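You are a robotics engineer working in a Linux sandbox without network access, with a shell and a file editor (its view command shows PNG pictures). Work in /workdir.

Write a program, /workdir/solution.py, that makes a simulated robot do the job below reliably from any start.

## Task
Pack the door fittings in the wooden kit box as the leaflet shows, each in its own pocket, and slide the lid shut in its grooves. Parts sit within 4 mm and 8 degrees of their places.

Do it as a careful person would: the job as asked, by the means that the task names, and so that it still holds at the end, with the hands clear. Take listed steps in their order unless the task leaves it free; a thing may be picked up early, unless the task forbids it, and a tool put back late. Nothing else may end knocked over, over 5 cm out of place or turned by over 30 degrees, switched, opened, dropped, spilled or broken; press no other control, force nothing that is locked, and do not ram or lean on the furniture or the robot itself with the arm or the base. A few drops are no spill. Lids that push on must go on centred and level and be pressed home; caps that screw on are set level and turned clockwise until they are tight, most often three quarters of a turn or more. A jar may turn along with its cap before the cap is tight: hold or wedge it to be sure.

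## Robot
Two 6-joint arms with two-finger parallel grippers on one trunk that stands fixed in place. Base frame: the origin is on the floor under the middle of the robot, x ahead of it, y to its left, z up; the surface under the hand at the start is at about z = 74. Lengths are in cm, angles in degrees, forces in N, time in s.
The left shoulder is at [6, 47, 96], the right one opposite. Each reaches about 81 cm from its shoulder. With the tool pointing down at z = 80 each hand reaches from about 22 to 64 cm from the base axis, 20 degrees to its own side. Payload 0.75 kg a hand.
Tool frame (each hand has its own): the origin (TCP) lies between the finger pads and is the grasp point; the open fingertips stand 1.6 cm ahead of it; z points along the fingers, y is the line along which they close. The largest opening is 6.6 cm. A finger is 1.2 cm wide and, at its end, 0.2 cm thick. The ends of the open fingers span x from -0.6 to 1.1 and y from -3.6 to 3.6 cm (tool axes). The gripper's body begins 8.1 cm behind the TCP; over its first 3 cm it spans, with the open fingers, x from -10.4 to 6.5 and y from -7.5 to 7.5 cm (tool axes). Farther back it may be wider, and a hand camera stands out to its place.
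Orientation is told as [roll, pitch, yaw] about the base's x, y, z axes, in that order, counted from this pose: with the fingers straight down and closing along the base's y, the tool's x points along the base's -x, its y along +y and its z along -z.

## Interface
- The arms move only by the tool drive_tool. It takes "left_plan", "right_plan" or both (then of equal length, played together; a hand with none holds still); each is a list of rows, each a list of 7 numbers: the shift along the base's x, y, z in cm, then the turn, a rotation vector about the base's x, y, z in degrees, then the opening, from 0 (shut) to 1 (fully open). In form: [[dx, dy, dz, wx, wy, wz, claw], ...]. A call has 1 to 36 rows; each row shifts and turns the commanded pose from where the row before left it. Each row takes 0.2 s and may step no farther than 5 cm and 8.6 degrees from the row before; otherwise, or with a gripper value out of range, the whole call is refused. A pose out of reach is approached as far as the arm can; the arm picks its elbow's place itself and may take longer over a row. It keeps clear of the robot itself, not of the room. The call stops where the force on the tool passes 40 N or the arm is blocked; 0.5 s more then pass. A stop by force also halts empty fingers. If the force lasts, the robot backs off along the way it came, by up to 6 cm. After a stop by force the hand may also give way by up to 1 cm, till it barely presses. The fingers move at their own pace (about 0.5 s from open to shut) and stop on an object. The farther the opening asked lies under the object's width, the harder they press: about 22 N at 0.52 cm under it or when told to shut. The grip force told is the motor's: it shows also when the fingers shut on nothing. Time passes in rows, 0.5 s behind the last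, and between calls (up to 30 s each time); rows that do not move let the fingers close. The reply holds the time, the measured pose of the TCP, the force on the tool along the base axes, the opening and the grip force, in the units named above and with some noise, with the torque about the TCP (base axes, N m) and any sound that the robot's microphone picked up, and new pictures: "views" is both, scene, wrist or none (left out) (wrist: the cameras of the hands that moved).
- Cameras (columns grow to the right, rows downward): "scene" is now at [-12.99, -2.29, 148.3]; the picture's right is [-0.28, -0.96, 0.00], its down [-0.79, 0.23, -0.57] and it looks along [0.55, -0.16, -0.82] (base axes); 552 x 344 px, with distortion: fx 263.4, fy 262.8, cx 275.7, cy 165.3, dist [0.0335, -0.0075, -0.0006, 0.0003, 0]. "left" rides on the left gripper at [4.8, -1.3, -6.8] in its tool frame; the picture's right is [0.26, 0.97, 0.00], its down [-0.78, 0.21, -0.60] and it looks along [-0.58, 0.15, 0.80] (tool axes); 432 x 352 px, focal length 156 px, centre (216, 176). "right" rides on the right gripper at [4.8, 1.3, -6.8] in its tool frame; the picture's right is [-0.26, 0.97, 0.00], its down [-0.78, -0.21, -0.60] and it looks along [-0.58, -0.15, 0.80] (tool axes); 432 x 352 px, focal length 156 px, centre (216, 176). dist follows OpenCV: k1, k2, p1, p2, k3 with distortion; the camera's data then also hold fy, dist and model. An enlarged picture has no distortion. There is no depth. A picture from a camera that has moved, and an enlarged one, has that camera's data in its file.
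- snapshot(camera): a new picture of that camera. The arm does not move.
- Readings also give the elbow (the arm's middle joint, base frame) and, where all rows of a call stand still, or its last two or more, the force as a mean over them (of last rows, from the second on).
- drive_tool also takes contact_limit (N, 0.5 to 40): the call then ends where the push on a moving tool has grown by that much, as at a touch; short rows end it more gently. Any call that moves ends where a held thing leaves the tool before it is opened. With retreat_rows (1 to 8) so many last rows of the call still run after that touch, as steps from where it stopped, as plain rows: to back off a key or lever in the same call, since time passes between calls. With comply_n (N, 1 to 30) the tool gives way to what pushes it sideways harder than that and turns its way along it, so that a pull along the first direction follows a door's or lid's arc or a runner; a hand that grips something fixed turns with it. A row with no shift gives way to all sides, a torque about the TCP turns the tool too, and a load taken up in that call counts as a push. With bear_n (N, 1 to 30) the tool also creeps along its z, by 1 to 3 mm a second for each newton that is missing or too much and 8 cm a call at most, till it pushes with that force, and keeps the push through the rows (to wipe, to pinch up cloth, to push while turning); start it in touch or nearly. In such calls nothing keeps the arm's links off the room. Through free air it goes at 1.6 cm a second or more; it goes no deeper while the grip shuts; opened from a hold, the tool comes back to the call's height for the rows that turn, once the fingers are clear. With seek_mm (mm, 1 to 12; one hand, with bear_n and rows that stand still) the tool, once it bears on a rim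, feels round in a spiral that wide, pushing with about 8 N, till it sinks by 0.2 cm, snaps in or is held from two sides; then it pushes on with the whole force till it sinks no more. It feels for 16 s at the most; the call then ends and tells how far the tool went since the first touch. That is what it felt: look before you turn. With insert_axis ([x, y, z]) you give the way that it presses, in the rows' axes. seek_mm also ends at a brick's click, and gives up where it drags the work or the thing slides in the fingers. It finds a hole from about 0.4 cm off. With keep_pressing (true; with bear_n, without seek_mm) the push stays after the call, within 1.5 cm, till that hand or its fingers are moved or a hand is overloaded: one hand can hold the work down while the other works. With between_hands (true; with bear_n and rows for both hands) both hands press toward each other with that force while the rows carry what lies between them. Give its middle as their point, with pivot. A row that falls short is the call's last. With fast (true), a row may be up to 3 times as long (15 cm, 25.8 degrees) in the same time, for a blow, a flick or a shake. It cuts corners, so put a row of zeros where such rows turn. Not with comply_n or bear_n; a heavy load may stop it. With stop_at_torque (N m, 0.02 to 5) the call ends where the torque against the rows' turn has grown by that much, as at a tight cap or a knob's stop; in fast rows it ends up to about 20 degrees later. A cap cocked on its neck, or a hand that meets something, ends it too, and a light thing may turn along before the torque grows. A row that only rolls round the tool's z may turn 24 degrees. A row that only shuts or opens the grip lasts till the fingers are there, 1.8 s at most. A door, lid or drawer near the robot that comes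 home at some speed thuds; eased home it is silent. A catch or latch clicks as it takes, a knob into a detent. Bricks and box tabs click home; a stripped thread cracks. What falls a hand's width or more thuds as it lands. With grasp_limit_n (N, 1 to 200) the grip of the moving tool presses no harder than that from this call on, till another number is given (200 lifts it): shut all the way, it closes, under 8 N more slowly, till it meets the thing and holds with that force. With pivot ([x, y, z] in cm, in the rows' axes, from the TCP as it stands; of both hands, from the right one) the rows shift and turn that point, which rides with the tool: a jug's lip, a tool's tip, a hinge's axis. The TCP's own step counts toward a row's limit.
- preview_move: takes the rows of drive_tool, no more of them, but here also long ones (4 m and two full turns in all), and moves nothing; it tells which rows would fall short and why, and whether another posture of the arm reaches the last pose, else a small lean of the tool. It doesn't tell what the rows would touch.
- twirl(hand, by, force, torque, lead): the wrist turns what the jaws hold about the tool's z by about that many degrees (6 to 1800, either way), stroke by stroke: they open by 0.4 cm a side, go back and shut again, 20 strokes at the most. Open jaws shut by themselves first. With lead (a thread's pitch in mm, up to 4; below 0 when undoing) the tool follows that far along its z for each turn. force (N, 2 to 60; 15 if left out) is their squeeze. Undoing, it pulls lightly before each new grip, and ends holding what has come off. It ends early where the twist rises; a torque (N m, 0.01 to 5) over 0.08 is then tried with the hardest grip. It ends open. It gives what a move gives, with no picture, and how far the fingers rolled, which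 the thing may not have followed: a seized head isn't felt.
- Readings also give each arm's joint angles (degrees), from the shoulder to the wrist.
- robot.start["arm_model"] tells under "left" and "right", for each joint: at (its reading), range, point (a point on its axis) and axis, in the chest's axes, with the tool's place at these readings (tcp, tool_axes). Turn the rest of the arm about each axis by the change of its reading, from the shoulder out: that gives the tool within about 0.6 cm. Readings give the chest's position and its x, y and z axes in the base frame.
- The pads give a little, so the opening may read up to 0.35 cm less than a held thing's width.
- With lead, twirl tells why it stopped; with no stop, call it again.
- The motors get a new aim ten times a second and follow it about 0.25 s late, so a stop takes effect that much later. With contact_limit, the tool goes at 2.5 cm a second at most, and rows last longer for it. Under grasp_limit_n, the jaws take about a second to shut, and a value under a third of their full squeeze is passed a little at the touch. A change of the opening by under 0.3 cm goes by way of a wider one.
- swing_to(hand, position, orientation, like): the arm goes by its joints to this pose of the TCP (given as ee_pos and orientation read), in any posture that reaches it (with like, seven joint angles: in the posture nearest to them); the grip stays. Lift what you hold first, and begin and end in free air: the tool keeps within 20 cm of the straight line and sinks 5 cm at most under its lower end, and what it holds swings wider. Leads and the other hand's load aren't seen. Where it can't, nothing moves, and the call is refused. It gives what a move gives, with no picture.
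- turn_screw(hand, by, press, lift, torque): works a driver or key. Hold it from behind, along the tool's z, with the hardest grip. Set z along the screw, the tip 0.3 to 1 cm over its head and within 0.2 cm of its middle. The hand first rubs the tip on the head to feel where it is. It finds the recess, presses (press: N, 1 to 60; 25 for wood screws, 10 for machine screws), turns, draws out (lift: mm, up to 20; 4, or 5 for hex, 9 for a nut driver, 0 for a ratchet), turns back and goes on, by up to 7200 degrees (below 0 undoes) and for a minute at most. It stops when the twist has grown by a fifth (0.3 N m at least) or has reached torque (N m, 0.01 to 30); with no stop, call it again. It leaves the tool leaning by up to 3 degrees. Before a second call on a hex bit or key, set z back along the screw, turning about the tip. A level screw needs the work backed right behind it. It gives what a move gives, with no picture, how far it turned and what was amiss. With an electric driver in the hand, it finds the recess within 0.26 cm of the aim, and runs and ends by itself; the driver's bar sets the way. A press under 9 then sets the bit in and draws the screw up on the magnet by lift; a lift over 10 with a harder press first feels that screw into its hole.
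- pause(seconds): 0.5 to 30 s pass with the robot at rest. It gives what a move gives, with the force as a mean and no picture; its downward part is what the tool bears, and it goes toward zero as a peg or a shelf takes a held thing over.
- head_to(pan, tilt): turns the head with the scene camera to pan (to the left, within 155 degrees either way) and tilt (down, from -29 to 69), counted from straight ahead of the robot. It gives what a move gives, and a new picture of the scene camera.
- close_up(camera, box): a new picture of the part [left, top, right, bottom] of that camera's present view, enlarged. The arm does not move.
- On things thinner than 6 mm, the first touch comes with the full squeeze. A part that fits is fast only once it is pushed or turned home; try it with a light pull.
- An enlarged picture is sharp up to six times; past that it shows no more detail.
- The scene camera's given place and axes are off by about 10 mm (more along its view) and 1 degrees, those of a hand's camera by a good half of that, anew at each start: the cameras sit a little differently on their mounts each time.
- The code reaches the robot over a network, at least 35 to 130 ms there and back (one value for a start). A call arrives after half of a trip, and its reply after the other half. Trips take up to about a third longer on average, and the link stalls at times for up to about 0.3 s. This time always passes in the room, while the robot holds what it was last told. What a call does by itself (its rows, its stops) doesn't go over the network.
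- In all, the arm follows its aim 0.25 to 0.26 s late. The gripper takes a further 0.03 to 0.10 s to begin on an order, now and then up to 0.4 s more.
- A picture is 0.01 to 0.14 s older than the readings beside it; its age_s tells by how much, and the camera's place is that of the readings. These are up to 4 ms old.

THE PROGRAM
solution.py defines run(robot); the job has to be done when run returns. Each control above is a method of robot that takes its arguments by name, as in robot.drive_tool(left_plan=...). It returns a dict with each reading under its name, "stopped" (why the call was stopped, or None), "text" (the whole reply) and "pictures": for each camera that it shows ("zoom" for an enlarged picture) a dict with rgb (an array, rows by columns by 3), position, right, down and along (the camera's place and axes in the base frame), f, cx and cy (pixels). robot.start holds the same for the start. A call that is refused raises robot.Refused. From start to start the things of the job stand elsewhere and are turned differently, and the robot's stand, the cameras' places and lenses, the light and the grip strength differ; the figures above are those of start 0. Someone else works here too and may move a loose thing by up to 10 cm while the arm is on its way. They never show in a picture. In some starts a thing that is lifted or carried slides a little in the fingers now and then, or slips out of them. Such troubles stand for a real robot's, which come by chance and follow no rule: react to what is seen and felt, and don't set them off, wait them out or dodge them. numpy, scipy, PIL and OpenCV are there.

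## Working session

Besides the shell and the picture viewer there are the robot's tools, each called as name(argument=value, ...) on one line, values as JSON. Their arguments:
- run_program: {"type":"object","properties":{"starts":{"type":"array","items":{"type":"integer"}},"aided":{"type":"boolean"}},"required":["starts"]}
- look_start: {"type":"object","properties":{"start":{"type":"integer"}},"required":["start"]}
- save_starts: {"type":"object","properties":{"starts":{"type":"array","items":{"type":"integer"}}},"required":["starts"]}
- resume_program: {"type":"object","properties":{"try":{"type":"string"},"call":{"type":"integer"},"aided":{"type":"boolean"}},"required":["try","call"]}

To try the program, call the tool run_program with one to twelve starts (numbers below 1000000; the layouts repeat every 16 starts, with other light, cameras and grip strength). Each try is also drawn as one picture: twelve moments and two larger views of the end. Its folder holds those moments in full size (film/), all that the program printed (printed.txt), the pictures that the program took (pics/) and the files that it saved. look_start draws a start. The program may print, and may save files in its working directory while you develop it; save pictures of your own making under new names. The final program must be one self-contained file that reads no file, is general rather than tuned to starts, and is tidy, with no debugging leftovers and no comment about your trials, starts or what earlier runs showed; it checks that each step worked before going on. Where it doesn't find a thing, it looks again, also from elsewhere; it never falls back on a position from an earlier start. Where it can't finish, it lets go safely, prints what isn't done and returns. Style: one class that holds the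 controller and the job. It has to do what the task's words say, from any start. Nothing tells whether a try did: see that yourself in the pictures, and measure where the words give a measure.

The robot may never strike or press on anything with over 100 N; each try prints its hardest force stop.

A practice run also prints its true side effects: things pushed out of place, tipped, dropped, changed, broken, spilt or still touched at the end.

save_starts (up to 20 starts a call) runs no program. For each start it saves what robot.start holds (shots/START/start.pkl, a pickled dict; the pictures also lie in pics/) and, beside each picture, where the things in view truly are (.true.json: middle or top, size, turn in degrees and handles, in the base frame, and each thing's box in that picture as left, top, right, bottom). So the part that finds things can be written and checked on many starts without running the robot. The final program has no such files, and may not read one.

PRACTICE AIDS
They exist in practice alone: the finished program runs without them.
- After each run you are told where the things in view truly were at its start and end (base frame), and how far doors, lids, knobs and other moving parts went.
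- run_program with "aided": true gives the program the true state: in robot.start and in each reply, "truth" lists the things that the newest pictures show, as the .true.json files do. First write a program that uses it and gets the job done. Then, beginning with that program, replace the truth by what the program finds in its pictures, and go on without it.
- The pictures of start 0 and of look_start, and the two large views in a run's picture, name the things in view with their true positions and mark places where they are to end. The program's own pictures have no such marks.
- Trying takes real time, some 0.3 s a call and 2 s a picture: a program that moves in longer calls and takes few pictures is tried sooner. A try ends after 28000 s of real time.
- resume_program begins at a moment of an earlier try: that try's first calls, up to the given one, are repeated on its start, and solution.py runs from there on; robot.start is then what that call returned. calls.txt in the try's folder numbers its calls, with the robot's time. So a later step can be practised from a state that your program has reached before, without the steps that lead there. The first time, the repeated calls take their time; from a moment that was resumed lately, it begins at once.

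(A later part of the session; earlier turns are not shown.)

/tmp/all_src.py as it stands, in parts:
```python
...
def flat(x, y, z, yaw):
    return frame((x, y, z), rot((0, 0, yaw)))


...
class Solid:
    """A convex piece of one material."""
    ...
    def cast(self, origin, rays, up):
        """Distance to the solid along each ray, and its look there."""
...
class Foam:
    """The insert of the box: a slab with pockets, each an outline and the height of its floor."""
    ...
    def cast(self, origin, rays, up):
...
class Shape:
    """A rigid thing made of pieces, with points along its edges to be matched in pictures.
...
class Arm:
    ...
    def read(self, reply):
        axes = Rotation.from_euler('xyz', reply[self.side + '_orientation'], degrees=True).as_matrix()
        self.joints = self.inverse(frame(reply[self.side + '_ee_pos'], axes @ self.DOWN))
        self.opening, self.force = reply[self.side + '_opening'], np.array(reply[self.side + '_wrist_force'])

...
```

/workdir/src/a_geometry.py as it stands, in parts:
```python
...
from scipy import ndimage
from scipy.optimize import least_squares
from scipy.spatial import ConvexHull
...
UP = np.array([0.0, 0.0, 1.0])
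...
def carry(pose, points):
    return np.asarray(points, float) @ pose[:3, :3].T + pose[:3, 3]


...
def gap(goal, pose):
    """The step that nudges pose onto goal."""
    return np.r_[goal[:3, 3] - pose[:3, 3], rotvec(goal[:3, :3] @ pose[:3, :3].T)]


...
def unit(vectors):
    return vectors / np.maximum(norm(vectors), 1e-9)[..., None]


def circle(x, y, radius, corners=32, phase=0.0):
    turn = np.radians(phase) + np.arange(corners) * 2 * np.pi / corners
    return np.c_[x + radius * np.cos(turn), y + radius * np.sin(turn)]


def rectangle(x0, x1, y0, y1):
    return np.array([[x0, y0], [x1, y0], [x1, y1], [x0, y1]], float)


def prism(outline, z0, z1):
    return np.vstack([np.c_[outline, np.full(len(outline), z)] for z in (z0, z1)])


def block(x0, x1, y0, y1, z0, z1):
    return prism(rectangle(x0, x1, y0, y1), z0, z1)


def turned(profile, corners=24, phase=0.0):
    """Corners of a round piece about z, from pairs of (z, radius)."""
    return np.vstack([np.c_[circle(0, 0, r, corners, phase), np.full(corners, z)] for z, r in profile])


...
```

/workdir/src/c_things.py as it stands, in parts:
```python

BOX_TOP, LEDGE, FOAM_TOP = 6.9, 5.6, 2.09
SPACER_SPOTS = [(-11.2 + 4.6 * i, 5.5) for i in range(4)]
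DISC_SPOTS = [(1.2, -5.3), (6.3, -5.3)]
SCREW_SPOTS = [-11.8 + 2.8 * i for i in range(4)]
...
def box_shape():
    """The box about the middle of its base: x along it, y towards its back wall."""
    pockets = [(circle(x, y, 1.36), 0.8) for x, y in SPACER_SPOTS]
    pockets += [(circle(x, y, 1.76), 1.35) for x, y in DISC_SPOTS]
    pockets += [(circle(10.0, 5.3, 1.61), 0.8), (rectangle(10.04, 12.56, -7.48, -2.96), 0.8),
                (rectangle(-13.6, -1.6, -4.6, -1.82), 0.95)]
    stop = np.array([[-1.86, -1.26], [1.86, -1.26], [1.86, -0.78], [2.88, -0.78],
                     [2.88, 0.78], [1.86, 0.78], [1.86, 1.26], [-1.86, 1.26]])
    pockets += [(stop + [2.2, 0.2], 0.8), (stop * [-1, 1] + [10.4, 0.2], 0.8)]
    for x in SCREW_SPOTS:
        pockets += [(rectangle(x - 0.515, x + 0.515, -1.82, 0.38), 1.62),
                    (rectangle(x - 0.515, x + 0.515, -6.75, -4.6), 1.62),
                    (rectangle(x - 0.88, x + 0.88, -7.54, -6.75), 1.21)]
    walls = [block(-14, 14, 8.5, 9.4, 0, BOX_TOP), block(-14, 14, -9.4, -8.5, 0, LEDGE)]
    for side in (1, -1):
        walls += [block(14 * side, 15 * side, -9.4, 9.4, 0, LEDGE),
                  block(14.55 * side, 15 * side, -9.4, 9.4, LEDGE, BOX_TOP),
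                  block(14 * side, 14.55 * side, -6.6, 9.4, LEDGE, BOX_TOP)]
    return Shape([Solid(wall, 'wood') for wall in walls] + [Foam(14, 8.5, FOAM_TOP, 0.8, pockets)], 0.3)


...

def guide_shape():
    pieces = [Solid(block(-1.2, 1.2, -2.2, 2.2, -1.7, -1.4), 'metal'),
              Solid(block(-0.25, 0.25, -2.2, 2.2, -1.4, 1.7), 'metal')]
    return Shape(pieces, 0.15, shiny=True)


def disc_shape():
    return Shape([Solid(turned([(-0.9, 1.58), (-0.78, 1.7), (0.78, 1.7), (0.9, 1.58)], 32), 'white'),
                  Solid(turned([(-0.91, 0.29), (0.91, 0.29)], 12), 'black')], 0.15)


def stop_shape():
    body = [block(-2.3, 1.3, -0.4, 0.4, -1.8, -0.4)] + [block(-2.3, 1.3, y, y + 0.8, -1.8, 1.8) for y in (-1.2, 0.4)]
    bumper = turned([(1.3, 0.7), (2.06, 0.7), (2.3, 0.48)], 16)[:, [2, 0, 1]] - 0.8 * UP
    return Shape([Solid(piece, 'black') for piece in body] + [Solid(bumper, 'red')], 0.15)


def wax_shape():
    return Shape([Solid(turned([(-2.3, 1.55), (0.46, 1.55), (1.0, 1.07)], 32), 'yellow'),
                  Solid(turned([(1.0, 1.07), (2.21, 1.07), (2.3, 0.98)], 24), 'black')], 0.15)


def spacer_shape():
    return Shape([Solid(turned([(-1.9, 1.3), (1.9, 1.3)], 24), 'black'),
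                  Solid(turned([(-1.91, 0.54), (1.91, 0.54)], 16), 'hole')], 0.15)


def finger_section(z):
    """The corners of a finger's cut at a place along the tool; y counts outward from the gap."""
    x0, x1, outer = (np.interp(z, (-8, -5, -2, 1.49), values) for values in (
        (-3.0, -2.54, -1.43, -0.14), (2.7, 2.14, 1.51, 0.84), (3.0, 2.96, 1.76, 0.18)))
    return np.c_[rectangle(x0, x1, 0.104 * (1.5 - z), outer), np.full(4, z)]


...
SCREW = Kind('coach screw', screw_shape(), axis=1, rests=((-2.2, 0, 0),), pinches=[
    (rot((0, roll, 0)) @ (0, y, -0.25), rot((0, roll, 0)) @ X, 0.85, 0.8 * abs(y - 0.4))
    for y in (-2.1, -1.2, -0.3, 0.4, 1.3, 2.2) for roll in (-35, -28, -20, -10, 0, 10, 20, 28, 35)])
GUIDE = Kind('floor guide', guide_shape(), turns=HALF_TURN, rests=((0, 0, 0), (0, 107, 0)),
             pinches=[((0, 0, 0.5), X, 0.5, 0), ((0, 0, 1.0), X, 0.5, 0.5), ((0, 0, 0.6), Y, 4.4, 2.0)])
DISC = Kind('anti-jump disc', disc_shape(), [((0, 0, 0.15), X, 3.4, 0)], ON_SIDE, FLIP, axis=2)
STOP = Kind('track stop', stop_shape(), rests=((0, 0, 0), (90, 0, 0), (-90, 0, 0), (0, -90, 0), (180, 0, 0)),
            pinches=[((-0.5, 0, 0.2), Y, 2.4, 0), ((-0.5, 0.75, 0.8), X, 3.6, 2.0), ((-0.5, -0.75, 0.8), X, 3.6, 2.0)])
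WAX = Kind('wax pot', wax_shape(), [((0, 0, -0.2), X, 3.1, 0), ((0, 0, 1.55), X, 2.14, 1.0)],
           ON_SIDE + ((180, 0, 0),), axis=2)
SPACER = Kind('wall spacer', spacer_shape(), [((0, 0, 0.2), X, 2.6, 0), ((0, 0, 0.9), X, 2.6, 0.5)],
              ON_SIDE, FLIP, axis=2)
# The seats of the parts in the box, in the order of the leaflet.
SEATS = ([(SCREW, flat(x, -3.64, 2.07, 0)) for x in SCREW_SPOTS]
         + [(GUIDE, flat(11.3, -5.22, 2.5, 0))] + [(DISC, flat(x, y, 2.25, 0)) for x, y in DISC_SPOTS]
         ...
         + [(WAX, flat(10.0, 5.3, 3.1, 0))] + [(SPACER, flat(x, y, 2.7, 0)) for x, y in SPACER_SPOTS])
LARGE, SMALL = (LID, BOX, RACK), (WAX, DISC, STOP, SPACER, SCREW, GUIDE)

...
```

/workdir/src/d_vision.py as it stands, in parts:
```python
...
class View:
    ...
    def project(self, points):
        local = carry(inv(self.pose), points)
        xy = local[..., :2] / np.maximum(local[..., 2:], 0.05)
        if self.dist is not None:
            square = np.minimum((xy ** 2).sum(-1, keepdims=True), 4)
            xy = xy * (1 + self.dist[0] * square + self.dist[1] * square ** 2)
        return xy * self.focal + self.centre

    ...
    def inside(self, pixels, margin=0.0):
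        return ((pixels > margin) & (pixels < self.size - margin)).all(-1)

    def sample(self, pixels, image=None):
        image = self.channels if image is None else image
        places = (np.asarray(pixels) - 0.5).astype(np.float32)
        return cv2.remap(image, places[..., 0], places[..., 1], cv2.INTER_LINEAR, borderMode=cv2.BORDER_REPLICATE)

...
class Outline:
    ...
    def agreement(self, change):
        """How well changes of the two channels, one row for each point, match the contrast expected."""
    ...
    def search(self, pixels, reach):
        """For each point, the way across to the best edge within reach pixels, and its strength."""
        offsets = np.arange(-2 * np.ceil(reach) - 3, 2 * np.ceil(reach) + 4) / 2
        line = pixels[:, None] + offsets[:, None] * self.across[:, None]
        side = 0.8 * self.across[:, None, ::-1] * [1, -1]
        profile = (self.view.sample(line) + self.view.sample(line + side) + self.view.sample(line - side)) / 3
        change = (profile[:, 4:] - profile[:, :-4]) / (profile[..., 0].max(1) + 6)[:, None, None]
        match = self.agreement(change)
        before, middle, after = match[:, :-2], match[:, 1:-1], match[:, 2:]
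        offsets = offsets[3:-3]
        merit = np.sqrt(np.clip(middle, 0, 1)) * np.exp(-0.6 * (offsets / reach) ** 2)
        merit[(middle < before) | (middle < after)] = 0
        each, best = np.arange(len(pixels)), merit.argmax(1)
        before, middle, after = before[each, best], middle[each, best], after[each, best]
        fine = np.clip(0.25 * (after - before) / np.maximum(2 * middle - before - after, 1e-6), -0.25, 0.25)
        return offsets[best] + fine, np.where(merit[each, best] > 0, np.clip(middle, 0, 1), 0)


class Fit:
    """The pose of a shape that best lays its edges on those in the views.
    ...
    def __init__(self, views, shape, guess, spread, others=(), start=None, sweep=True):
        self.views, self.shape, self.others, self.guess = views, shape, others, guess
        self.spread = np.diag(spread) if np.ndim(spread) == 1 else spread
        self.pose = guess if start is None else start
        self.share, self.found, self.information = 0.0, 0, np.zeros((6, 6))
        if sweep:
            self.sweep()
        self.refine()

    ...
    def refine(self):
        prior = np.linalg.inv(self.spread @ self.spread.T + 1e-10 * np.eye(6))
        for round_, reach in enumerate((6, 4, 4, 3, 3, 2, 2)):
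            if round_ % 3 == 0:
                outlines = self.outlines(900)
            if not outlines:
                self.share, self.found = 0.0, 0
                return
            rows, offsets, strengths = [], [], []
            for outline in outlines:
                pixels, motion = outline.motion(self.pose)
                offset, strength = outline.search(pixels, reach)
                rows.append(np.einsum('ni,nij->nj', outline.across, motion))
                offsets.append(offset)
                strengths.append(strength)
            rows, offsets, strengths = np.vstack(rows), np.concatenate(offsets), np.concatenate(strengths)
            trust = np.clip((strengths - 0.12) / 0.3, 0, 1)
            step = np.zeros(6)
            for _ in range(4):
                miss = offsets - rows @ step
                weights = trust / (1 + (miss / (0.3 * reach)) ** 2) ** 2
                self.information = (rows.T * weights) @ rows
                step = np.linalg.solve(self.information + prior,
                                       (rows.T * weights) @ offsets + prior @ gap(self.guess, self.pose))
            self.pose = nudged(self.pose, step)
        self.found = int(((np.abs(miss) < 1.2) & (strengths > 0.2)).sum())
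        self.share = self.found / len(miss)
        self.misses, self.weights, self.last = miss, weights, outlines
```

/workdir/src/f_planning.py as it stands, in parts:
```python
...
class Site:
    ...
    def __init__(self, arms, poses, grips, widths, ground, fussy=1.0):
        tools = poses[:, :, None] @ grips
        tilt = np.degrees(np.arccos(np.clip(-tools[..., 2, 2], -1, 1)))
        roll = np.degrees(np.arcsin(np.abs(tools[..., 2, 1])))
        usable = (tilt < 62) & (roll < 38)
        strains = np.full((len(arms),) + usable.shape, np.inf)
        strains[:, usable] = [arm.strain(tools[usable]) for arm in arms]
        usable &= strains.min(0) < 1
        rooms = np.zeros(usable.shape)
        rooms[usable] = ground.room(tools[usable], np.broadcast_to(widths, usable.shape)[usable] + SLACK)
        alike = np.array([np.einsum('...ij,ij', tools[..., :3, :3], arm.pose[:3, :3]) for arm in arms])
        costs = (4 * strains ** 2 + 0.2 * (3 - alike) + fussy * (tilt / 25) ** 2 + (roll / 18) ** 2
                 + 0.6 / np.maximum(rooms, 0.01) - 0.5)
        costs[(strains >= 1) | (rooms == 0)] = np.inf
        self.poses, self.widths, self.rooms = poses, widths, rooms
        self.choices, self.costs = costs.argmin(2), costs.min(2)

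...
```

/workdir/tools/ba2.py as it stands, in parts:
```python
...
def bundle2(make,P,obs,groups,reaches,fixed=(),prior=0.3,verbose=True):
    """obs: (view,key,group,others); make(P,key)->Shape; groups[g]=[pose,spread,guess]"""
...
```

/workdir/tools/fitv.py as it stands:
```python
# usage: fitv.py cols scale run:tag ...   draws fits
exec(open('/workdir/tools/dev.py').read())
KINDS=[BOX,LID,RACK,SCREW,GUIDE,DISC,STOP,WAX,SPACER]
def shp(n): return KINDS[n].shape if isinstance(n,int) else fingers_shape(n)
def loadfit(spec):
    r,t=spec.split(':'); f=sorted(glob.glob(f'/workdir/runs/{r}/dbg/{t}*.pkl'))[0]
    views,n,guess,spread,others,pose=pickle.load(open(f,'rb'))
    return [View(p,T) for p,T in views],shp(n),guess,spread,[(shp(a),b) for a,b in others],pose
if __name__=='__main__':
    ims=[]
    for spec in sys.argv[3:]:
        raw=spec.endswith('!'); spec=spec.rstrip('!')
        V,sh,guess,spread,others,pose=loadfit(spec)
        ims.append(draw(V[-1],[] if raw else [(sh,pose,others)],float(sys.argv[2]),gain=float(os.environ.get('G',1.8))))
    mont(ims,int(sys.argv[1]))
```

View /tmp/a.png

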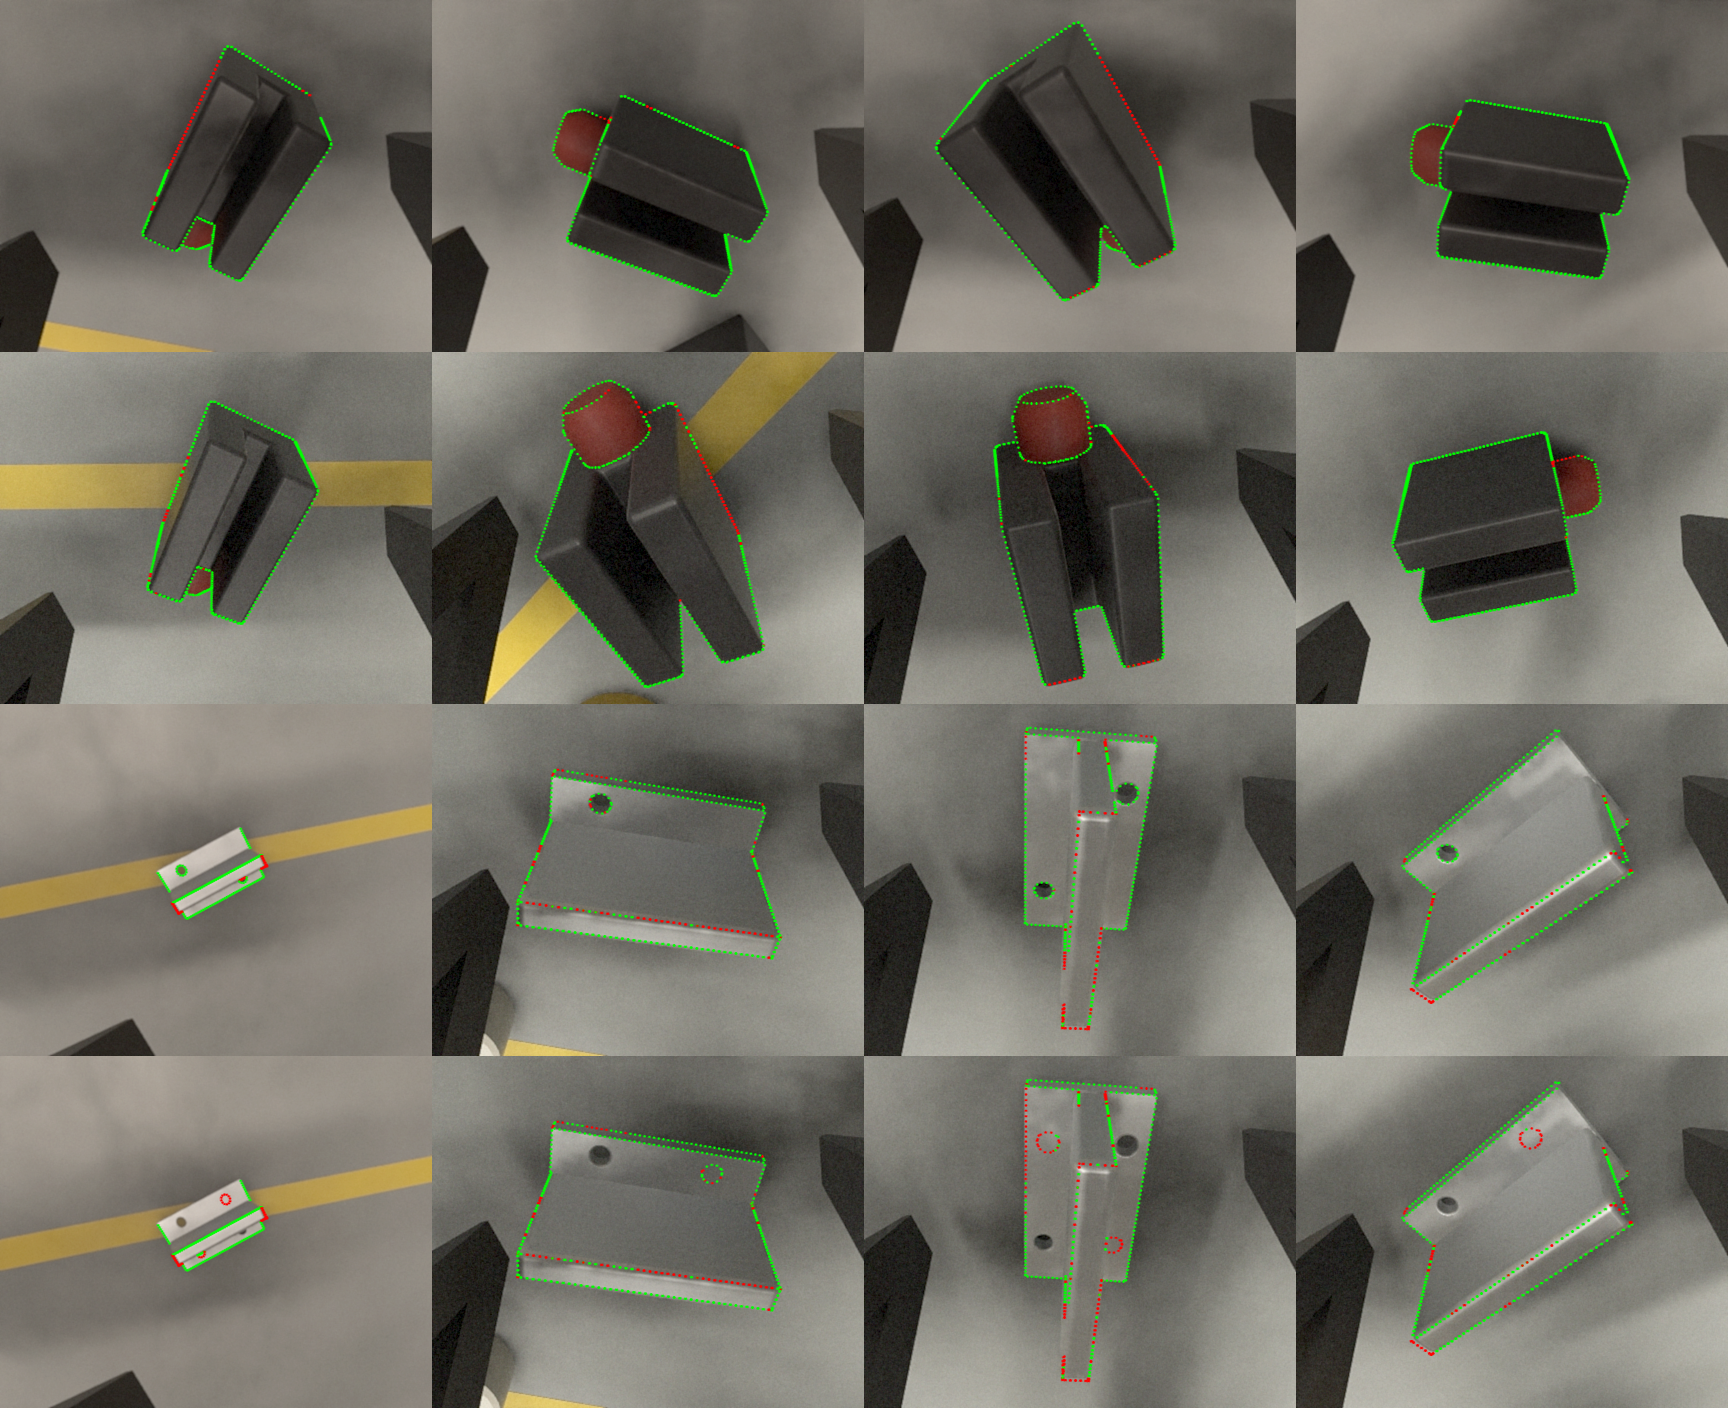

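```bash
cd /workdir; python3 - <<'E'
s=open('src/c_things.py').read()
a=s.index('def guide_shape():'); b=s.index('def finger_section')
s=s[:a]+'''def guide_shape():
    pieces = [Solid(block(-1.2, 1.2, -2.2, 2.2, -1.7, -1.3), 'metal'),
              Solid(block(-0.24, 0.24, -2.19, 2.19, -1.3, 1.7), 'metal')]
    holes = [Solid(prism(circle(0.78 * side, 1.2 * side, 0.225, 16), -1.7, -1.295), 'hole') for side in (1, -1)]
    return Shape(pieces + holes, 0.15, shiny=True)


def disc_shape():
    return Shape([Solid(turned([(-0.9, 1.6), (-0.78, 1.705), (0.78, 1.705), (0.9, 1.61)], 32), 'white'),
                  Solid(turned([(-0.905, 0.296), (0.905, 0.296)], 12), 'black')], 0.15)


def stop_shape():
    body = [bevelled(-2.3, 1.29, y0, y1, -1.8, top, 0.065)
            for y0, y1, top in ((-1.2, 1.2, -0.18), (-1.2, -0.37, 1.8), (0.37, 1.2, 1.8))]
    bumper = turned([(1.29, 0.705), (2.0, 0.705), (2.3, 0.51)], 16)[:, [2, 0, 1]] - 0.9 * UP
    return Shape([Solid(piece, 'black') for piece in body] + [Solid(bumper, 'red')], 0.15)


def wax_shape():
    return Shape([Solid(turned([(-2.3, 1.4), (-2.14, 1.55), (0.5, 1.55), (1.0, 1.05)], 32), 'yellow'),
                  Solid(turned([(1.0, 1.052), (2.21, 1.052), (2.3, 0.96)], 24), 'black')], 0.15)


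def spacer_shape():
    return Shape([Solid(turned([(-1.9, 1.19), (-1.79, 1.303), (1.79, 1.303), (1.9, 1.19)], 24), 'black'),
                  Solid(turned([(-1.905, 0.548), (1.905, 0.548)], 16), 'hole')], 0.15)


'''+s[b:]
open('src/c_things.py','w').write(s)
s=open('src/a_geometry.py').read()
s=s.replace('''def turned(profile''','''def bevelled(x0, x1, y0, y1, z0, z1, bevel):
    return np.vstack([block(x0 + x, x1 - x, y0 + y, y1 - y, z0 + z, z1 - z) for x, y, z in bevel * (1 - np.eye(3))])


def turned(profile''')
open('src/a_geometry.py','w').write(s)
E
cat > /tmp/b2.py <<'E'
__name__='x'
exec(open('/workdir/tools/fitv.py').read()); exec(open('/workdir/tools/ba2.py').read())
def make(P,key):
    fl=P['floor']
    pockets=[(circle(P['sx']+P['sp']*i,P['sy'],P['sr']),fl) for i in range(4)]
    pockets+=[(circle(x,P['dy'],P['dr']),P['dfl']) for x in (P['dx0'],P['dx1'])]
    pockets+=[(circle(P['wx'],P['wy'],P['wr']),fl),(rectangle(P['gx0'],P['gx1'],P['gy0'],P['gy1']),fl),(rectangle(P['cx0'],P['cx1'],P['cy0'],P['cy1']),P['cfl'])]
    a,b,c,d=P['sa'],P['sb'],P['sc'],P['sd']
    stop=np.array([[-a,-b],[a,-b],[a,-d],[c,-d],[c,d],[a,d],[a,b],[-a,b]])
    pockets+=[(stop+[P['tx0'],P['ty']],fl),(stop*[-1,1]+[P['tx1'],P['ty']],fl)]
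    for i in range(4):
        x=P['kx']+P['kp']*i; w,h=P['kw'],P['kh']
        pockets+=[(rectangle(x-w,x+w,P['cy1'],P['ky1']),P['kfl']),(rectangle(x-w,x+w,P['ky2'],P['cy0']),P['kfl']),(rectangle(x-h,x+h,P['ky3'],P['ky2']),P['hfl'])]
    T,L,ix,iy,gx=P['top'],P['ledge'],P['ix'],P['iy'],P['gx']
    walls=[block(-ix,ix,iy,P['oy'],0,T),block(-ix,ix,-P['oy'],-iy,0,L)]
    for s in (1,-1): walls+=[block(ix*s,P['ox']*s,-P['oy'],P['oy'],0,L),block(gx*s,P['ox']*s,-P['oy'],P['oy'],L,T),block(ix*s,gx*s,P['ny'],P['oy'],L,T)]
    return Shape([Solid(w,'wood') for w in walls]+[Foam(ix,iy,P['foam'],fl,pockets)],.2)
P=dict(floor=.8,foam=2.09,sx=-11.2,sp=4.6,sy=5.5,sr=1.36,dy=-5.3,dr=1.76,dfl=1.35,dx0=1.2,dx1=6.3,wx=10,wy=5.3,wr=1.61,gx0=10.04,gx1=12.56,gy0=-7.48,gy1=-2.96,cx0=-13.6,cx1=-1.6,cy0=-4.6,cy1=-1.82,cfl=.95,sa=1.86,sb=1.26,sc=2.88,sd=.78,tx0=2.2,tx1=10.4,ty=.2,kx=-11.8,kp=2.8,kw=.515,kh=.88,ky1=.38,ky2=-6.75,ky3=-7.54,kfl=1.62,hfl=1.21,top=6.9,ledge=5.6,ix=14,iy=8.5,gx=14.55,oy=9.4,ox=15,ny=-6.6)
obs=[];groups={}
for r in ('014_start0','014_start6'):
    F=sorted(glob.glob(f'/workdir/runs/{r}/dbg/[0-9]*_*.pkl'))
    for f,nx in zip(F,F[1:]):
        t=os.path.basename(f)
        if t.endswith('box.pkl') and 57<int(t[:3])<245:
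            V,sh,guess,spread,others,pose=loadfit(r+':'+t[:7]); W,sh2,g2,_,oth2,p2=loadfit(r+':'+os.path.basename(nx)[:7])
            groups[f]=[pose,[.3,.3,.3,1,1,1],pose]; obs.append((V[0],0,f,others))
            if np.allclose(W[0].pose,V[0].pose) and W[0].focal[0]>200: obs.append((W[0],0,f,others+[(sh2,p2)]))
print(len(obs))
P=bundle2(make,P,obs,groups,[4,3,3,2,2],fixed=('ox','ledge','kx','ty'))
E
time python3 /tmp/b2.py
```

```text
123
n 82389 share 0.92 med 0.22 last step 0.002
{'floor': 0.724, 'foam': 2.038, 'sx': -11.179, 'sp': 4.589, 'sy': 5.481, 'sr': 1.354, 'dy': -5.297, 'dr': 1.753, 'dfl': 1.305, 'dx0': 1.189, 'dx1': 6.285, 'wx': 9.975, 'wy': 5.283, 'wr': 1.596, 'gx0': 10.018, 'gx1': 12.556, 'gy0': -7.446, 'gy1': -2.94, 'cx0': -13.57, 'cx1': -1.628, 'cy0': -4.572, 'cy1': -1.826, 'cfl': 0.913, 'sa': 1.861, 'sb': 1.265, 'sc': 2.874, 'sd': 0.785, 'tx0': 2.185, 'tx1': 10.377, 'kp': 2.8, 'kw': 0.511, 'kh': 0.881, 'ky1': 0.379, 'ky2': -6.728, 'ky3': -7.532, 'kfl': 1.572, 'hfl': 1.133, 'top': 6.88, 'ix': 13.994, 'iy': 8.494, 'gx': 14.535, 'oy': 9.391, 'ny': -6.59}
real	0m46.037s
user	1m19.252s
sys	0m1.204s
```

```bash
cd /workdir; python3 - <<'E'
s=open('src/c_things.py').read()
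s=s.replace("BOX_TOP, LEDGE, FOAM_TOP = 6.9, 5.6, 2.09","BOX_TOP, LEDGE, FOAM_TOP, FLOOR = 6.86, 5.57, 2.0, 0.67")
s=s.replace("1.36), 0.8) for","1.36), FLOOR) for").replace("1.76), 1.35)","1.76), 1.26)")
s=s.replace("""(circle(10.0, 5.3, 1.61), 0.8), (rectangle(10.04, 12.56, -7.48, -2.96), 0.8),
                (rectangle(-13.6, -1.6, -4.6, -1.82), 0.95)]""","""(circle(10.0, 5.3, 1.61), FLOOR), (rectangle(10.04, 12.56, -7.46, -2.94), FLOOR),
                (rectangle(-13.6, -1.63, -4.58, -1.83), 0.88)]""")
s=s.replace("[2.2, 0.2], 0.8), (stop * [-1, 1] + [10.4, 0.2], 0.8)]","[2.2, 0.2], FLOOR), (stop * [-1, 1] + [10.4, 0.2], FLOOR)]")
s=s.replace("-1.82, 0.38), 1.62)","-1.83, 0.38), 1.54)").replace("-6.75, -4.6), 1.62)","-6.74, -4.58), 1.54)").replace("-7.54, -6.75), 1.21)","-7.54, -6.74), 1.1)")
s=s.replace("FOAM_TOP, 0.8, pockets)","FOAM_TOP, FLOOR, pockets)")
a=s.index("SEATS = ("); b=s.index("LARGE, SMALL")
s=s[:a]+'''SEATS = ([(SCREW, flat(x, -3.64, 2.0, 0)) for x in SCREW_SPOTS]
         + [(GUIDE, flat(11.3, -5.2, 2.35, 0))] + [(DISC, flat(x, y, 2.13, 0)) for x, y in DISC_SPOTS]
         + [(STOP, flat(2.7, 0.2, 2.45, 0)), (STOP, flat(9.9, 0.2, 2.45, 180))]
         + [(WAX, flat(10.0, 5.3, 2.95, 0))] + [(SPACER, flat(x, y, 2.55, 0)) for x, y in SPACER_SPOTS])
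'''+s[b:]
s=s.replace("[((0, 0, 0.15), X, 3.4, 0)]","[((0, 0, 0.3), X, 3.4, 0)]")
open('src/c_things.py','w').write(s)
E
grep -h '_guide' runs/014_start0/out.txt runs/014_start6/out.txt | cut -c1-100 | head -30; python3 tools/fitv.py 4 1.0 014_start0:143_238 014_start0:145_241 014_start0:152_243 014_start0:154_244 014_start0:160_249 014_start0:167_251 014_start6:130_227 014_start6:135_229 2>&1 | tail -1
```

```text
[139 367]     fit 139_235_guide 0.81 117 [-0.05  0.1   0.19  0.06  0.37  0.34]
[143 378]     fit 143_237_guide 0.73 116 [ 0.04  0.04  0.15  0.34  0.23 -0.07]
[145 381]     fit 145_239_guide 0.76 81 [ 0.    0.   -0.05 -0.53  0.59  0.11]
[152 395]     fit 152_241_guide 0.65 86 [-0.14 -0.    0.44  1.55 -7.5  -1.88]
[154 399]     fit 154_242_guide 0.69 85 [-0.14  0.01  0.1   0.13 -0.83  0.58]
[158 406]     fit 158_245_guide 0.71 75 [ 0.03  0.04 -0.15 -0.51 -0.98 -0.88]
[160 409]     fit 160_247_guide 0.75 90 [-0.01 -0.01 -0.05 -0.2   3.12 -0.58]
[167 420]     fit 167_249_guide 0.69 82 [ 0.1  -0.05  0.2   2.07 -1.73 -0.71]
[124 347]     fit 124_222_guide 0.83 137 [ 0.03  0.05  0.11 -1.13  0.03  0.77]
[128 358]     fit 128_224_guide 0.89 131 [ 0.04 -0.02  0.04  0.18 -1.37 -0.23]
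[130 361]     fit 130_226_guide 0.89 152 [ 0.01 -0.    0.02  0.05 -0.19 -0.1 ]
[135 368]     fit 135_228_guide 0.90 156 [ 0.03  0.07  0.11 -0.51 -1.5  -0.2 ]
IndexError: list index out of range
```

```bash
cd /workdir; python3 tools/fitv.py 4 1.0 014_start0:143_237 014_start0:145_239! 014_start0:152_241 014_start0:154_242 014_start0:160_247 014_start0:167_249! 014_start6:130_226 014_start6:135_228 2>&1 | tail -1
```

```text
(no output)
```

View /tmp/a.png

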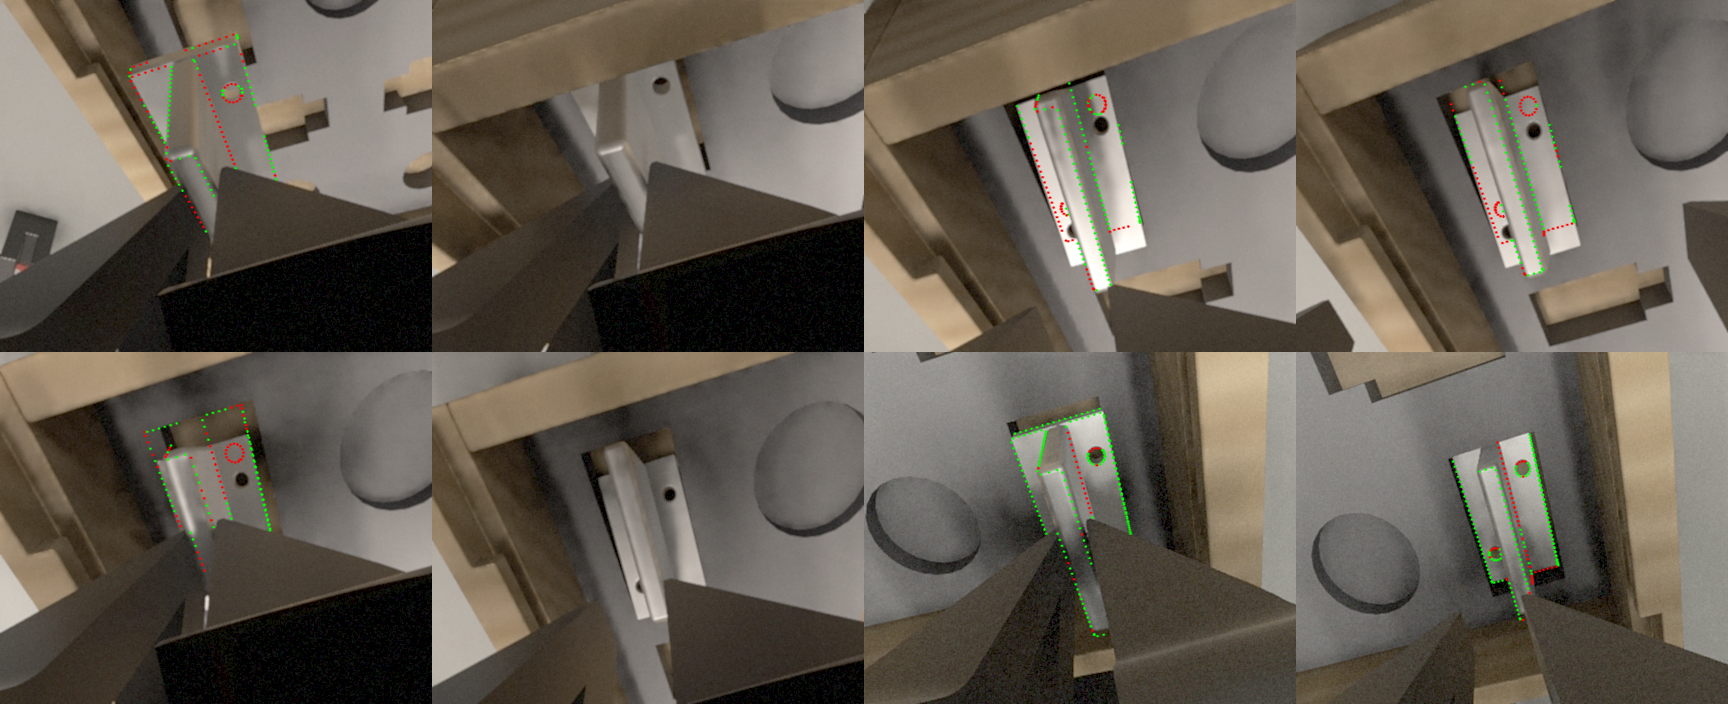

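```bash
cd /workdir; python3 - <<'E'
s=open('src/d_vision.py').read()
s=s.replace("""        self.found = int(((np.abs(miss) < 1.2) & (strengths > 0.2)).sum())
        self.share = self.found / len(miss)
        self.misses, self.weights, self.last = miss, weights, outlines
""","""        found = (np.abs(miss) < 1.2) & (strengths > 0.2)
        self.found, self.share = int(found.sum()), found.mean()
        loose = rows @ self.spread
        floor = 0.002 * (loose ** 2).sum() * np.eye(6)
        self.firmness = eigh(loose[found].T @ loose[found] + floor, loose.T @ loose + floor, eigvals_only=True)[0]
""")
s=s.replace("self.share, self.found, self.information = 0.0, 0, np.zeros((6, 6))","self.share, self.firmness, self.found, self.information = 0.0, 0.0, 0, np.zeros((6, 6))")
s=s.replace("""        match = self.agreement(change)
        before""","""        match = self.agreement(change)
        if self.shiny:
            match -= 1.5 * np.median(match)
        before""")
open('src/d_vision.py','w').write(s)
s=open('src/a_geometry.py').read()
s=s.replace("from scipy.optimize","from scipy.linalg import eigh\nfrom scipy.optimize")
open('src/a_geometry.py','w').write(s)
E
cat > /tmp/f1.py <<'E'
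__name__='x'
exec(open('/workdir/tools/fitv.py').read())
for r in ('014_start0','014_start6'):
    last=None
    for f in sorted(glob.glob(f'/workdir/runs/{r}/dbg/[0-9]*_*.pkl')):
        t=os.path.basename(f)
        if int(t[:3])<52 or int(t[:3])>300 or t[8:-4] not in sys.argv[1:]: continue
        V,sh,guess,spread,others,pose=loadfit(r+':'+t[:7])
        if V[0].focal[0]<200 or t[:3]==last: continue
        last=t[:3]; o=f'{r[-1]} {t[:-4]}'
        for sizes in ((.15,.15,.15,2,2,2),(.5,.5,.5,12,12,4)):
            x=Fit(V,sh,guess,np.array(sizes),others); o+=f' | {x.share:.2f} {x.firmness:.2f} {x.found:3d} {gap(x.pose,guess).round(1)}'
        print(o)
E
python3 /tmp/f1.py guide stop | sed 's/  */ /g'
```

```text
0 139_235_guide | 0.56 0.25 107 [-0. 0.1 0. 0.2 -0.1 0.4] | 0.61 0.23 94 [-0.1 0.1 0.2 0.5 -0.7 0.5]
0 143_237_guide | 0.51 0.30 75 [ 0. 0.1 0.1 0.5 -0.1 0.3] | 0.51 0.33 76 [ 0. 0.1 0.1 0.5 -0.1 0.3]
0 145_239_guide | 0.57 0.32 51 [ 0. -0. -0.1 0.4 0.9 0.6] | 0.53 0.29 47 [ 0.1 -0. -0.2 0.5 1. 0.8]
0 152_241_guide | 0.48 0.16 74 [ 0.2 -0. 0.1 2.1 -0.9 -2.7] | 0.66 0.17 132 [ 0. 0. 0.7 0.2 -19.4 -0.6]
0 154_242_guide | 0.54 0.13 81 [-0. 0. -0.1 0.6 0.4 0.4] | 0.59 0.11 97 [ 0.2 0. 0.2 -2.7 -13.7 1.1]
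0 158_245_guide | 0.42 0.02 58 [-0.1 0. -0. -0.3 -0.2 -3.6] | 0.43 0.13 63 [-0.7 0.1 -0.1 -0.5 -2.6 -3. ]
0 160_247_guide | 0.44 0.13 60 [-0. -0. 0. -0.1 3.2 -0.6] | 0.36 0.14 34 [ 0.4 -0.1 -0.3 1.8 -10.2 0.3]
0 167_249_guide | 0.48 0.03 68 [ 0.2 -0. 0. 2.2 -1.1 -0.2] | 0.69 0.04 65 [ 0.2 0.2 0.6 -6.1 -17.8 -0.3]
0 238_301_stop | 0.72 0.26 154 [ 0.1 0. 0. -0.2 -0.4 -1.1] | 0.72 0.24 152 [ 0.1 0. 0. -0.2 -0.4 -1.1]
0 242_305_stop | 0.80 0.35 155 [-0. -0.1 0.2 0.3 -0.7 -0.9] | 0.81 0.33 157 [-0. -0.1 0.2 0.3 -0.7 -0.9]
0 244_308_stop | 0.78 0.42 127 [-0. -0. 0.1 1.8 -1.3 -0.1] | 0.79 0.43 128 [-0. -0. 0.1 1.8 -1.4 -0.2]
0 261_322_stop | 0.55 0.23 77 [ 0.1 0.2 -0.1 -1.2 0.9 -2.1] | 0.71 0.19 98 [-0.1 -0.2 -1.1 -0.5 1.5 -0.4]
0 265_326_stop | 0.62 0.19 148 [-0.1 0.1 0.3 -0.7 4.8 0.1] | 0.61 0.15 145 [-0.1 0.1 0.3 -0.8 4.9 0. ]
0 267_329_stop | 0.45 0.06 100 [-0.1 0. 0.2 0.6 4.3 0.6] | 0.48 0.08 91 [-0.1 -0.3 0. -9.4 4.1 0.8]
0 274_332_stop | 0.42 0.06 51 [ 0. 0.1 0. 2.7 -1.4 5.3] | 0.80 0.32 133 [ 0. -0.2 0.1 23.1 0.7 -0.1]
0 276_333_stop | 0.85 0.42 180 [ 0.1 -0.2 0.3 10.8 3.7 -1.2] | 0.94 0.68 197 [ 0.1 -0.2 0.3 12.7 3.6 -1.1]
0 280_337_stop | 0.82 0.57 190 [ 0. 0.3 0.4 2.2 1.6 -0.2] | 0.81 0.53 186 [ 0. 0.3 0.4 2.2 1.6 -0.3]
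0 282_340_stop | 0.79 0.45 165 [ 0. 0.1 0.1 -1.7 2. -0. ] | 0.79 0.44 165 [ 0. 0.1 0.1 -1.7 2. -0.1]
0 287_343_stop | 0.88 0.35 107 [ 0. 0. -0.2 -0.5 0.4 -0.5] | 0.89 0.46 106 [ 0. -0. -0.3 -0.9 0.3 -0.4]
0 289_344_stop | 0.88 0.53 112 [-0. 0.1 0.3 0.3 3.4 -0.1] | 0.90 0.70 81 [-0. 0.1 0.3 0.3 3.5 -0.1]
0 294_348_stop | 0.57 0.17 138 [-0.1 0.1 0.3 -0.5 4.8 0.4] | 0.51 0.14 138 [-0.1 0.1 0.3 4.5 5. -0.1]
0 296_351_stop | 0.57 0.29 125 [-0.1 -0.1 -0.1 0. 4. 0.1] | 0.58 0.27 153 [-0.1 -0.1 0. 0.8 4.7 -0.5]
6 124_222_guide | 0.58 0.19 128 [ 0. 0. 0. -1.3 0.1 0.8] | 0.58 0.14 129 [ 0. 0. 0. -1.3 0.2 0.8]
6 128_224_guide | 0.64 0.10 109 [ 0.1 -0. -0. 0. -0.1 -0.2] | 0.65 0.06 110 [ 0.1 -0. -0. -0. -0.2 -0.2]
6 130_226_guide | 0.71 0.42 137 [ 0. 0. -0.1 -0.3 -0.3 -0.1] | 0.69 0.12 134 [ 0. 0. -0.1 -0.3 -0.2 -0.1]
6 135_228_guide | 0.75 0.56 155 [ 0. 0.1 0. -0.5 -1.5 -0.2] | 0.75 0.57 155 [ 0. 0.1 0. -0.5 -1.8 -0.3]
6 163_244_stop | 0.67 0.20 166 [ 0. -0.1 -0.2 -0.6 0. 1. ] | 0.67 0.20 167 [ 0. -0.1 -0.2 -0.6 0.1 1. ]
6 167_247_stop | 0.54 0.12 124 [-0.1 -0.1 0.1 -2.3 1.3 0.2] | 0.45 0.14 92 [-0.1 -0.1 -0.2 -1. -0.1 1.7]
6 169_250_stop | 0.59 0.16 110 [ 0. 0.1 0.2 -1.2 1.4 0. ] | 0.59 0.15 111 [ 0. 0.1 0.2 -1.3 1.5 0. ]
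6 176_253_stop | 0.25 0.15 36 [-0. 0. -0.1 -0.1 0.1 -3.8] | 0.66 0.30 126 [-0.1 -0.4 -0. 23.5 -0. 0.2]
6 190_287_stop | 0.18 0.10 28 [ 0. -0.1 -0. 0.3 -0.6 -0.1] | 0.27 0.15 45 [ 0.2 -0.1 1.3 12. 5.4 1.7]
6 204_321_stop | 0.17 0.09 30 [ 0.1 0.1 0.3 -0.9 0.7 0.9] | 0.24 0.04 56 [ 0.2 0.5 -0.6 21.8 -8. 0.2]
6 218_357_stop | 0.22 0.06 50 [-0. -0.1 -0.1 0.5 -0.5 0.2] | 0.20 0.04 30 [ -0.2 0.8 -0.3 7.2 -14.2 -0.4]
6 222_361_stop | 0.32 0.07 58 [-0. -0. 0.3 2.7 -1.9 0.9] | 0.42 0.07 51 [-0.6 0.6 -0.4 16.4 -6. 0.3]
6 224_364_stop | 0.47 0.34 75 [-0.1 -0.1 0.2 0.5 -0.7 -0. ] | 0.53 0.27 93 [-0.1 -0.1 0.3 0.7 -2.4 -1.8]
6 231_367_stop | 0.38 0.16 52 [-0.1 0.4 -0.1 0.8 -1.8 0.1] | 0.50 0.11 55 [-0.1 0.4 -0.3 3.8 -1.2 0.6]
6 233_368_stop | 0.62 0.27 100 [ 0.1 0. 0.5 0.5 -3.2 0.3] | 0.62 0.25 98 [ 0.1 0. 0.5 0.9 -3.2 0.2]
6 235_371_stop | 0.80 0.41 129 [ 0. -0.1 0.1 1.1 -0.8 -0.2] | 0.70 0.43 192 [ 0. -0.1 0.1 1.1 -0.1 -0.6]
6 237_374_stop | 0.48 0.09 131 [ 0. 0.2 0.3 -0.3 1.9 0.2] | 0.54 0.15 152 [-0. 0.2 0.4 -1.2 2.9 -0.1]
6 239_377_stop | 0.69 0.37 181 [ 0. -0.2 0.2 1.4 -1.6 -0.8] | 0.72 0.37 189 [ 0. -0.2 0.3 1.4 -1.6 -0.8]
6 253_403_stop | 0.55 0.16 156 [ 0. 0.3 0.4 0.5 2.5 -0.1] | 0.50 0.09 119 [-0. 0.3 0.4 0.9 3. -0.2]
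6 257_407_stop | 0.75 0.33 153 [ 0. 0.1 0.2 -0.7 1.9 -0.5] | 0.75 0.32 154 [ 0. 0.1 0.2 -0.7 1.9 -0.5]
6 259_410_stop | 0.81 0.39 167 [-0. 0. 0.1 -0.9 1.4 0.1] | 0.81 0.36 165 [-0. 0. 0.1 -0.9 1.4 0.1]
6 266_413_stop | 0.64 0.14 96 [ 0.1 -0.1 0. 1.1 -0.2 0.5] | 0.89 0.29 147 [ 0. -0.4 0.1 21.8 -0.3 0. ]
6 268_414_stop | 0.95 0.82 195 [-0. -0.1 0.3 8.1 3.6 0.1] | 0.91 0.69 188 [-0. -0.1 0.2 9. 3.7 0.1]
6 272_418_stop | 0.72 0.38 157 [ 0. 0.2 0.2 4.7 1.7 -0. ] | 0.73 0.37 160 [ 0. 0.2 0.2 5. 1.7 -0. ]
6 274_421_stop | 0.89 0.61 202 [-0.1 0. 0.1 -0.4 2.5 -0.3] | 0.88 0.60 200 [-0.1 0. 0.1 -0.4 2.6 -0.4]
6 279_424_stop | 0.92 0.73 178 [-0. -0.1 -0.3 -0.1 0.7 0.3] | 0.97 0.88 113 [-0. -0.1 -0.4 -0.2 0.4 0.4]
6 283_425_stop | 0.88 0.43 126 [-0.1 0.4 0.5 1. 3.3 0.1] | 0.86 0.35 125 [-0.1 0.4 0.5 1. 3.6 0.2]
6 287_428_stop | 0.77 0.29 94 [ 0. -0.2 0.1 -1.4 -0.9 -0.2] | 0.76 0.16 96 [ 0.1 -0.2 0.1 -1.5 -1.5 -0.2]
6 291_432_stop | 0.67 0.39 101 [ 0. 0.1 0.3 -2.5 0.4 0.6] | 0.65 0.37 98 [ 0. 0.1 0.3 -2.6 0.4 0.6]
6 293_434_stop | 0.72 0.40 121 [ 0. 0.1 0.3 -1.5 0.9 0.2] | 0.71 0.17 91 [ 0. 0.1 0.3 0.3 2. -0.4]
6 300_437_stop | 0.52 0.15 58 [ 0. 0.2 -0. 2.2 -2.1 3.3] | 0.91 0.59 191 [ 0. -0.1 0.1 24.8 -0.1 -1. ]
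```

```bash
cd /workdir; python3 - <<'E'
def sub(f,a,b,n=1):
    s=open(f).read(); assert s.count(a)>=1,(f,a); open(f,'w').write(s.replace(a,b) if n==0 else s.replace(a,b,n))
def between(f,a,b,new):
    s=open(f).read(); i=s.index(a); j=s.index(b,i) if b else len(s); open(f,'w').write(s[:i]+new+s[j:])
open('tools/ed.py','w').write('''def sub(f,a,b,n=1):
    f='/workdir/'+f; s=open(f).read(); assert s.count(a)>=1,(f,a); open(f,'w').write(s.replace(a,b) if n==0 else s.replace(a,b,n))
def between(f,a,b,new):
    f='/workdir/'+f; s=open(f).read(); i=s.index(a); j=s.index(b,i) if b else len(s); open(f,'w').write(s[:i]+new+s[j:])
''')
sub('src/a_geometry.py',"from scipy.linalg import eigh\n","")
between('src/d_vision.py',"        loose = rows @ self.spread",None,'''
    def redness(self, piece):
        """Above zero if the views are red where a piece of the shape should show, and below zero if they are not."""
        points, total = carry(self.pose, 0.6 * piece.corners + 0.4 * piece.middle), 0.0
        for view in self.views:
            origin, pixels = view.pose[:3, 3], view.project(points)
            _, look = cast([(self.shape, self.pose)] + list(self.others), origin, unit(points - origin))
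            red, green, blue = view.sample(pixels[None], view.rgb)[0].T
            shown = view.inside(pixels) & (look[:, 1] > look[:, 0])
            total += np.mean(shown * ((red + blue - 2 * green) / (red + green + blue + 10) - 0.1))
        return total
''')
sub('src/d_vision.py',"self.share, self.firmness, self.found, self.information = 0.0, 0.0, 0,","self.share, self.found, self.information = 0.0, 0,")
sub('src/f_planning.py',"np.arcsin(np.abs(tools[..., 2, 1]))","np.arcsin(np.minimum(np.abs(tools[..., 2, 1]), 1))")
E
cat > /tmp/f1.py <<'E'
__name__='x'
exec(open('/workdir/tools/fitv.py').read())
for r in ('014_start0','014_start6'):
    F=sorted(glob.glob(f'/workdir/runs/{r}/dbg/[0-9]*_stop.pkl')); n=0
    for f,g in zip(F,F[1:]):
        t,u=os.path.basename(f),os.path.basename(g)
        if t[:3]!=u[:3] or int(t[:3])>420: continue
        A,B=loadfit(r+':'+t[:7]),loadfit(r+':'+u[:7])
        if A[2][:3,0]@B[2][:3,0]>0: continue
        o=f'{r[-1]} {t[:3]}'
        for V,sh,guess,spread,others,pose in (A,B):
            x=Fit(V,sh,guess,spread,others); o+=f' | {x.share:.2f} {x.redness(sh.pieces[-1]):+.3f}'
        print(o)
E
python3 /tmp/f1.py | paste - - -
```

```text
0 238 | 0.71 +0.260 | 0.50 -0.044	0 238 | 0.50 -0.044 | 1.00 +0.158	0 261 | 0.71 +0.113 | 0.63 -0.072
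0 276 | 0.97 +0.090 | 0.47 -0.011	0 289 | 0.54 +0.088 | 0.50 -0.022	0 303 | 0.75 +0.092 | 0.43 -0.083
0 318 | 0.95 +0.107 | 0.33 -0.048	0 342 | 0.36 +0.117 | 0.35 -0.086	0 354 | 0.12 -0.039 | 0.41 +0.114
0 369 | 0.46 -0.032 | 0.19 -0.063	0 384 | 0.72 -0.053 | 0.80 +0.293	0 399 | 0.74 -0.040 | 0.23 +0.038
0 414 | 0.68 -0.044 | 0.34 +0.073	6 163 | 0.64 +0.251 | 0.74 -0.066	6 190 | 0.27 +0.251 | 0.08 -0.094
6 204 | 0.21 +0.249 | 0.11 -0.090	6 218 | 0.11 +0.134 | 0.38 -0.106	6 233 | 0.62 -0.123 | 0.96 +0.180
6 235 | 0.82 +0.362 | 0.71 -0.055	6 237 | 0.55 -0.122 | 0.74 +0.145	6 239 | 0.70 +0.372 | 0.60 -0.051
6 253 | 0.49 -0.122 | 0.68 +0.134	6 268 | 0.95 +0.105 | 0.33 -0.022	6 283 | 0.67 +0.256 | 0.82 -0.031
6 287 | 0.81 -0.094 | 0.94 +0.112	6 302 | 0.46 +0.060 | 0.37 -0.097	6 315 | 0.74 +0.104 | 0.62 -0.033
6 330 | 0.46 +0.108 | 0.30 -0.103	6 345 | 0.92 +0.135 | 0.49 -0.109	6 360 | 0.68 +0.253 | 0.84 -0.030
6 364 | 0.71 -0.067 | 0.85 +0.117	6 393 | 0.61 +0.285 | 0.21 +0.000	6 408 | 0.79 +0.207 | 0.70 -0.042
6 412 | 0.89 +0.260 | 0.69 -0.059	6 414 | 0.64 -0.078 | 0.62 +0.050	6 416 | 0.66 +0.258 | 0.45 -0.032
```

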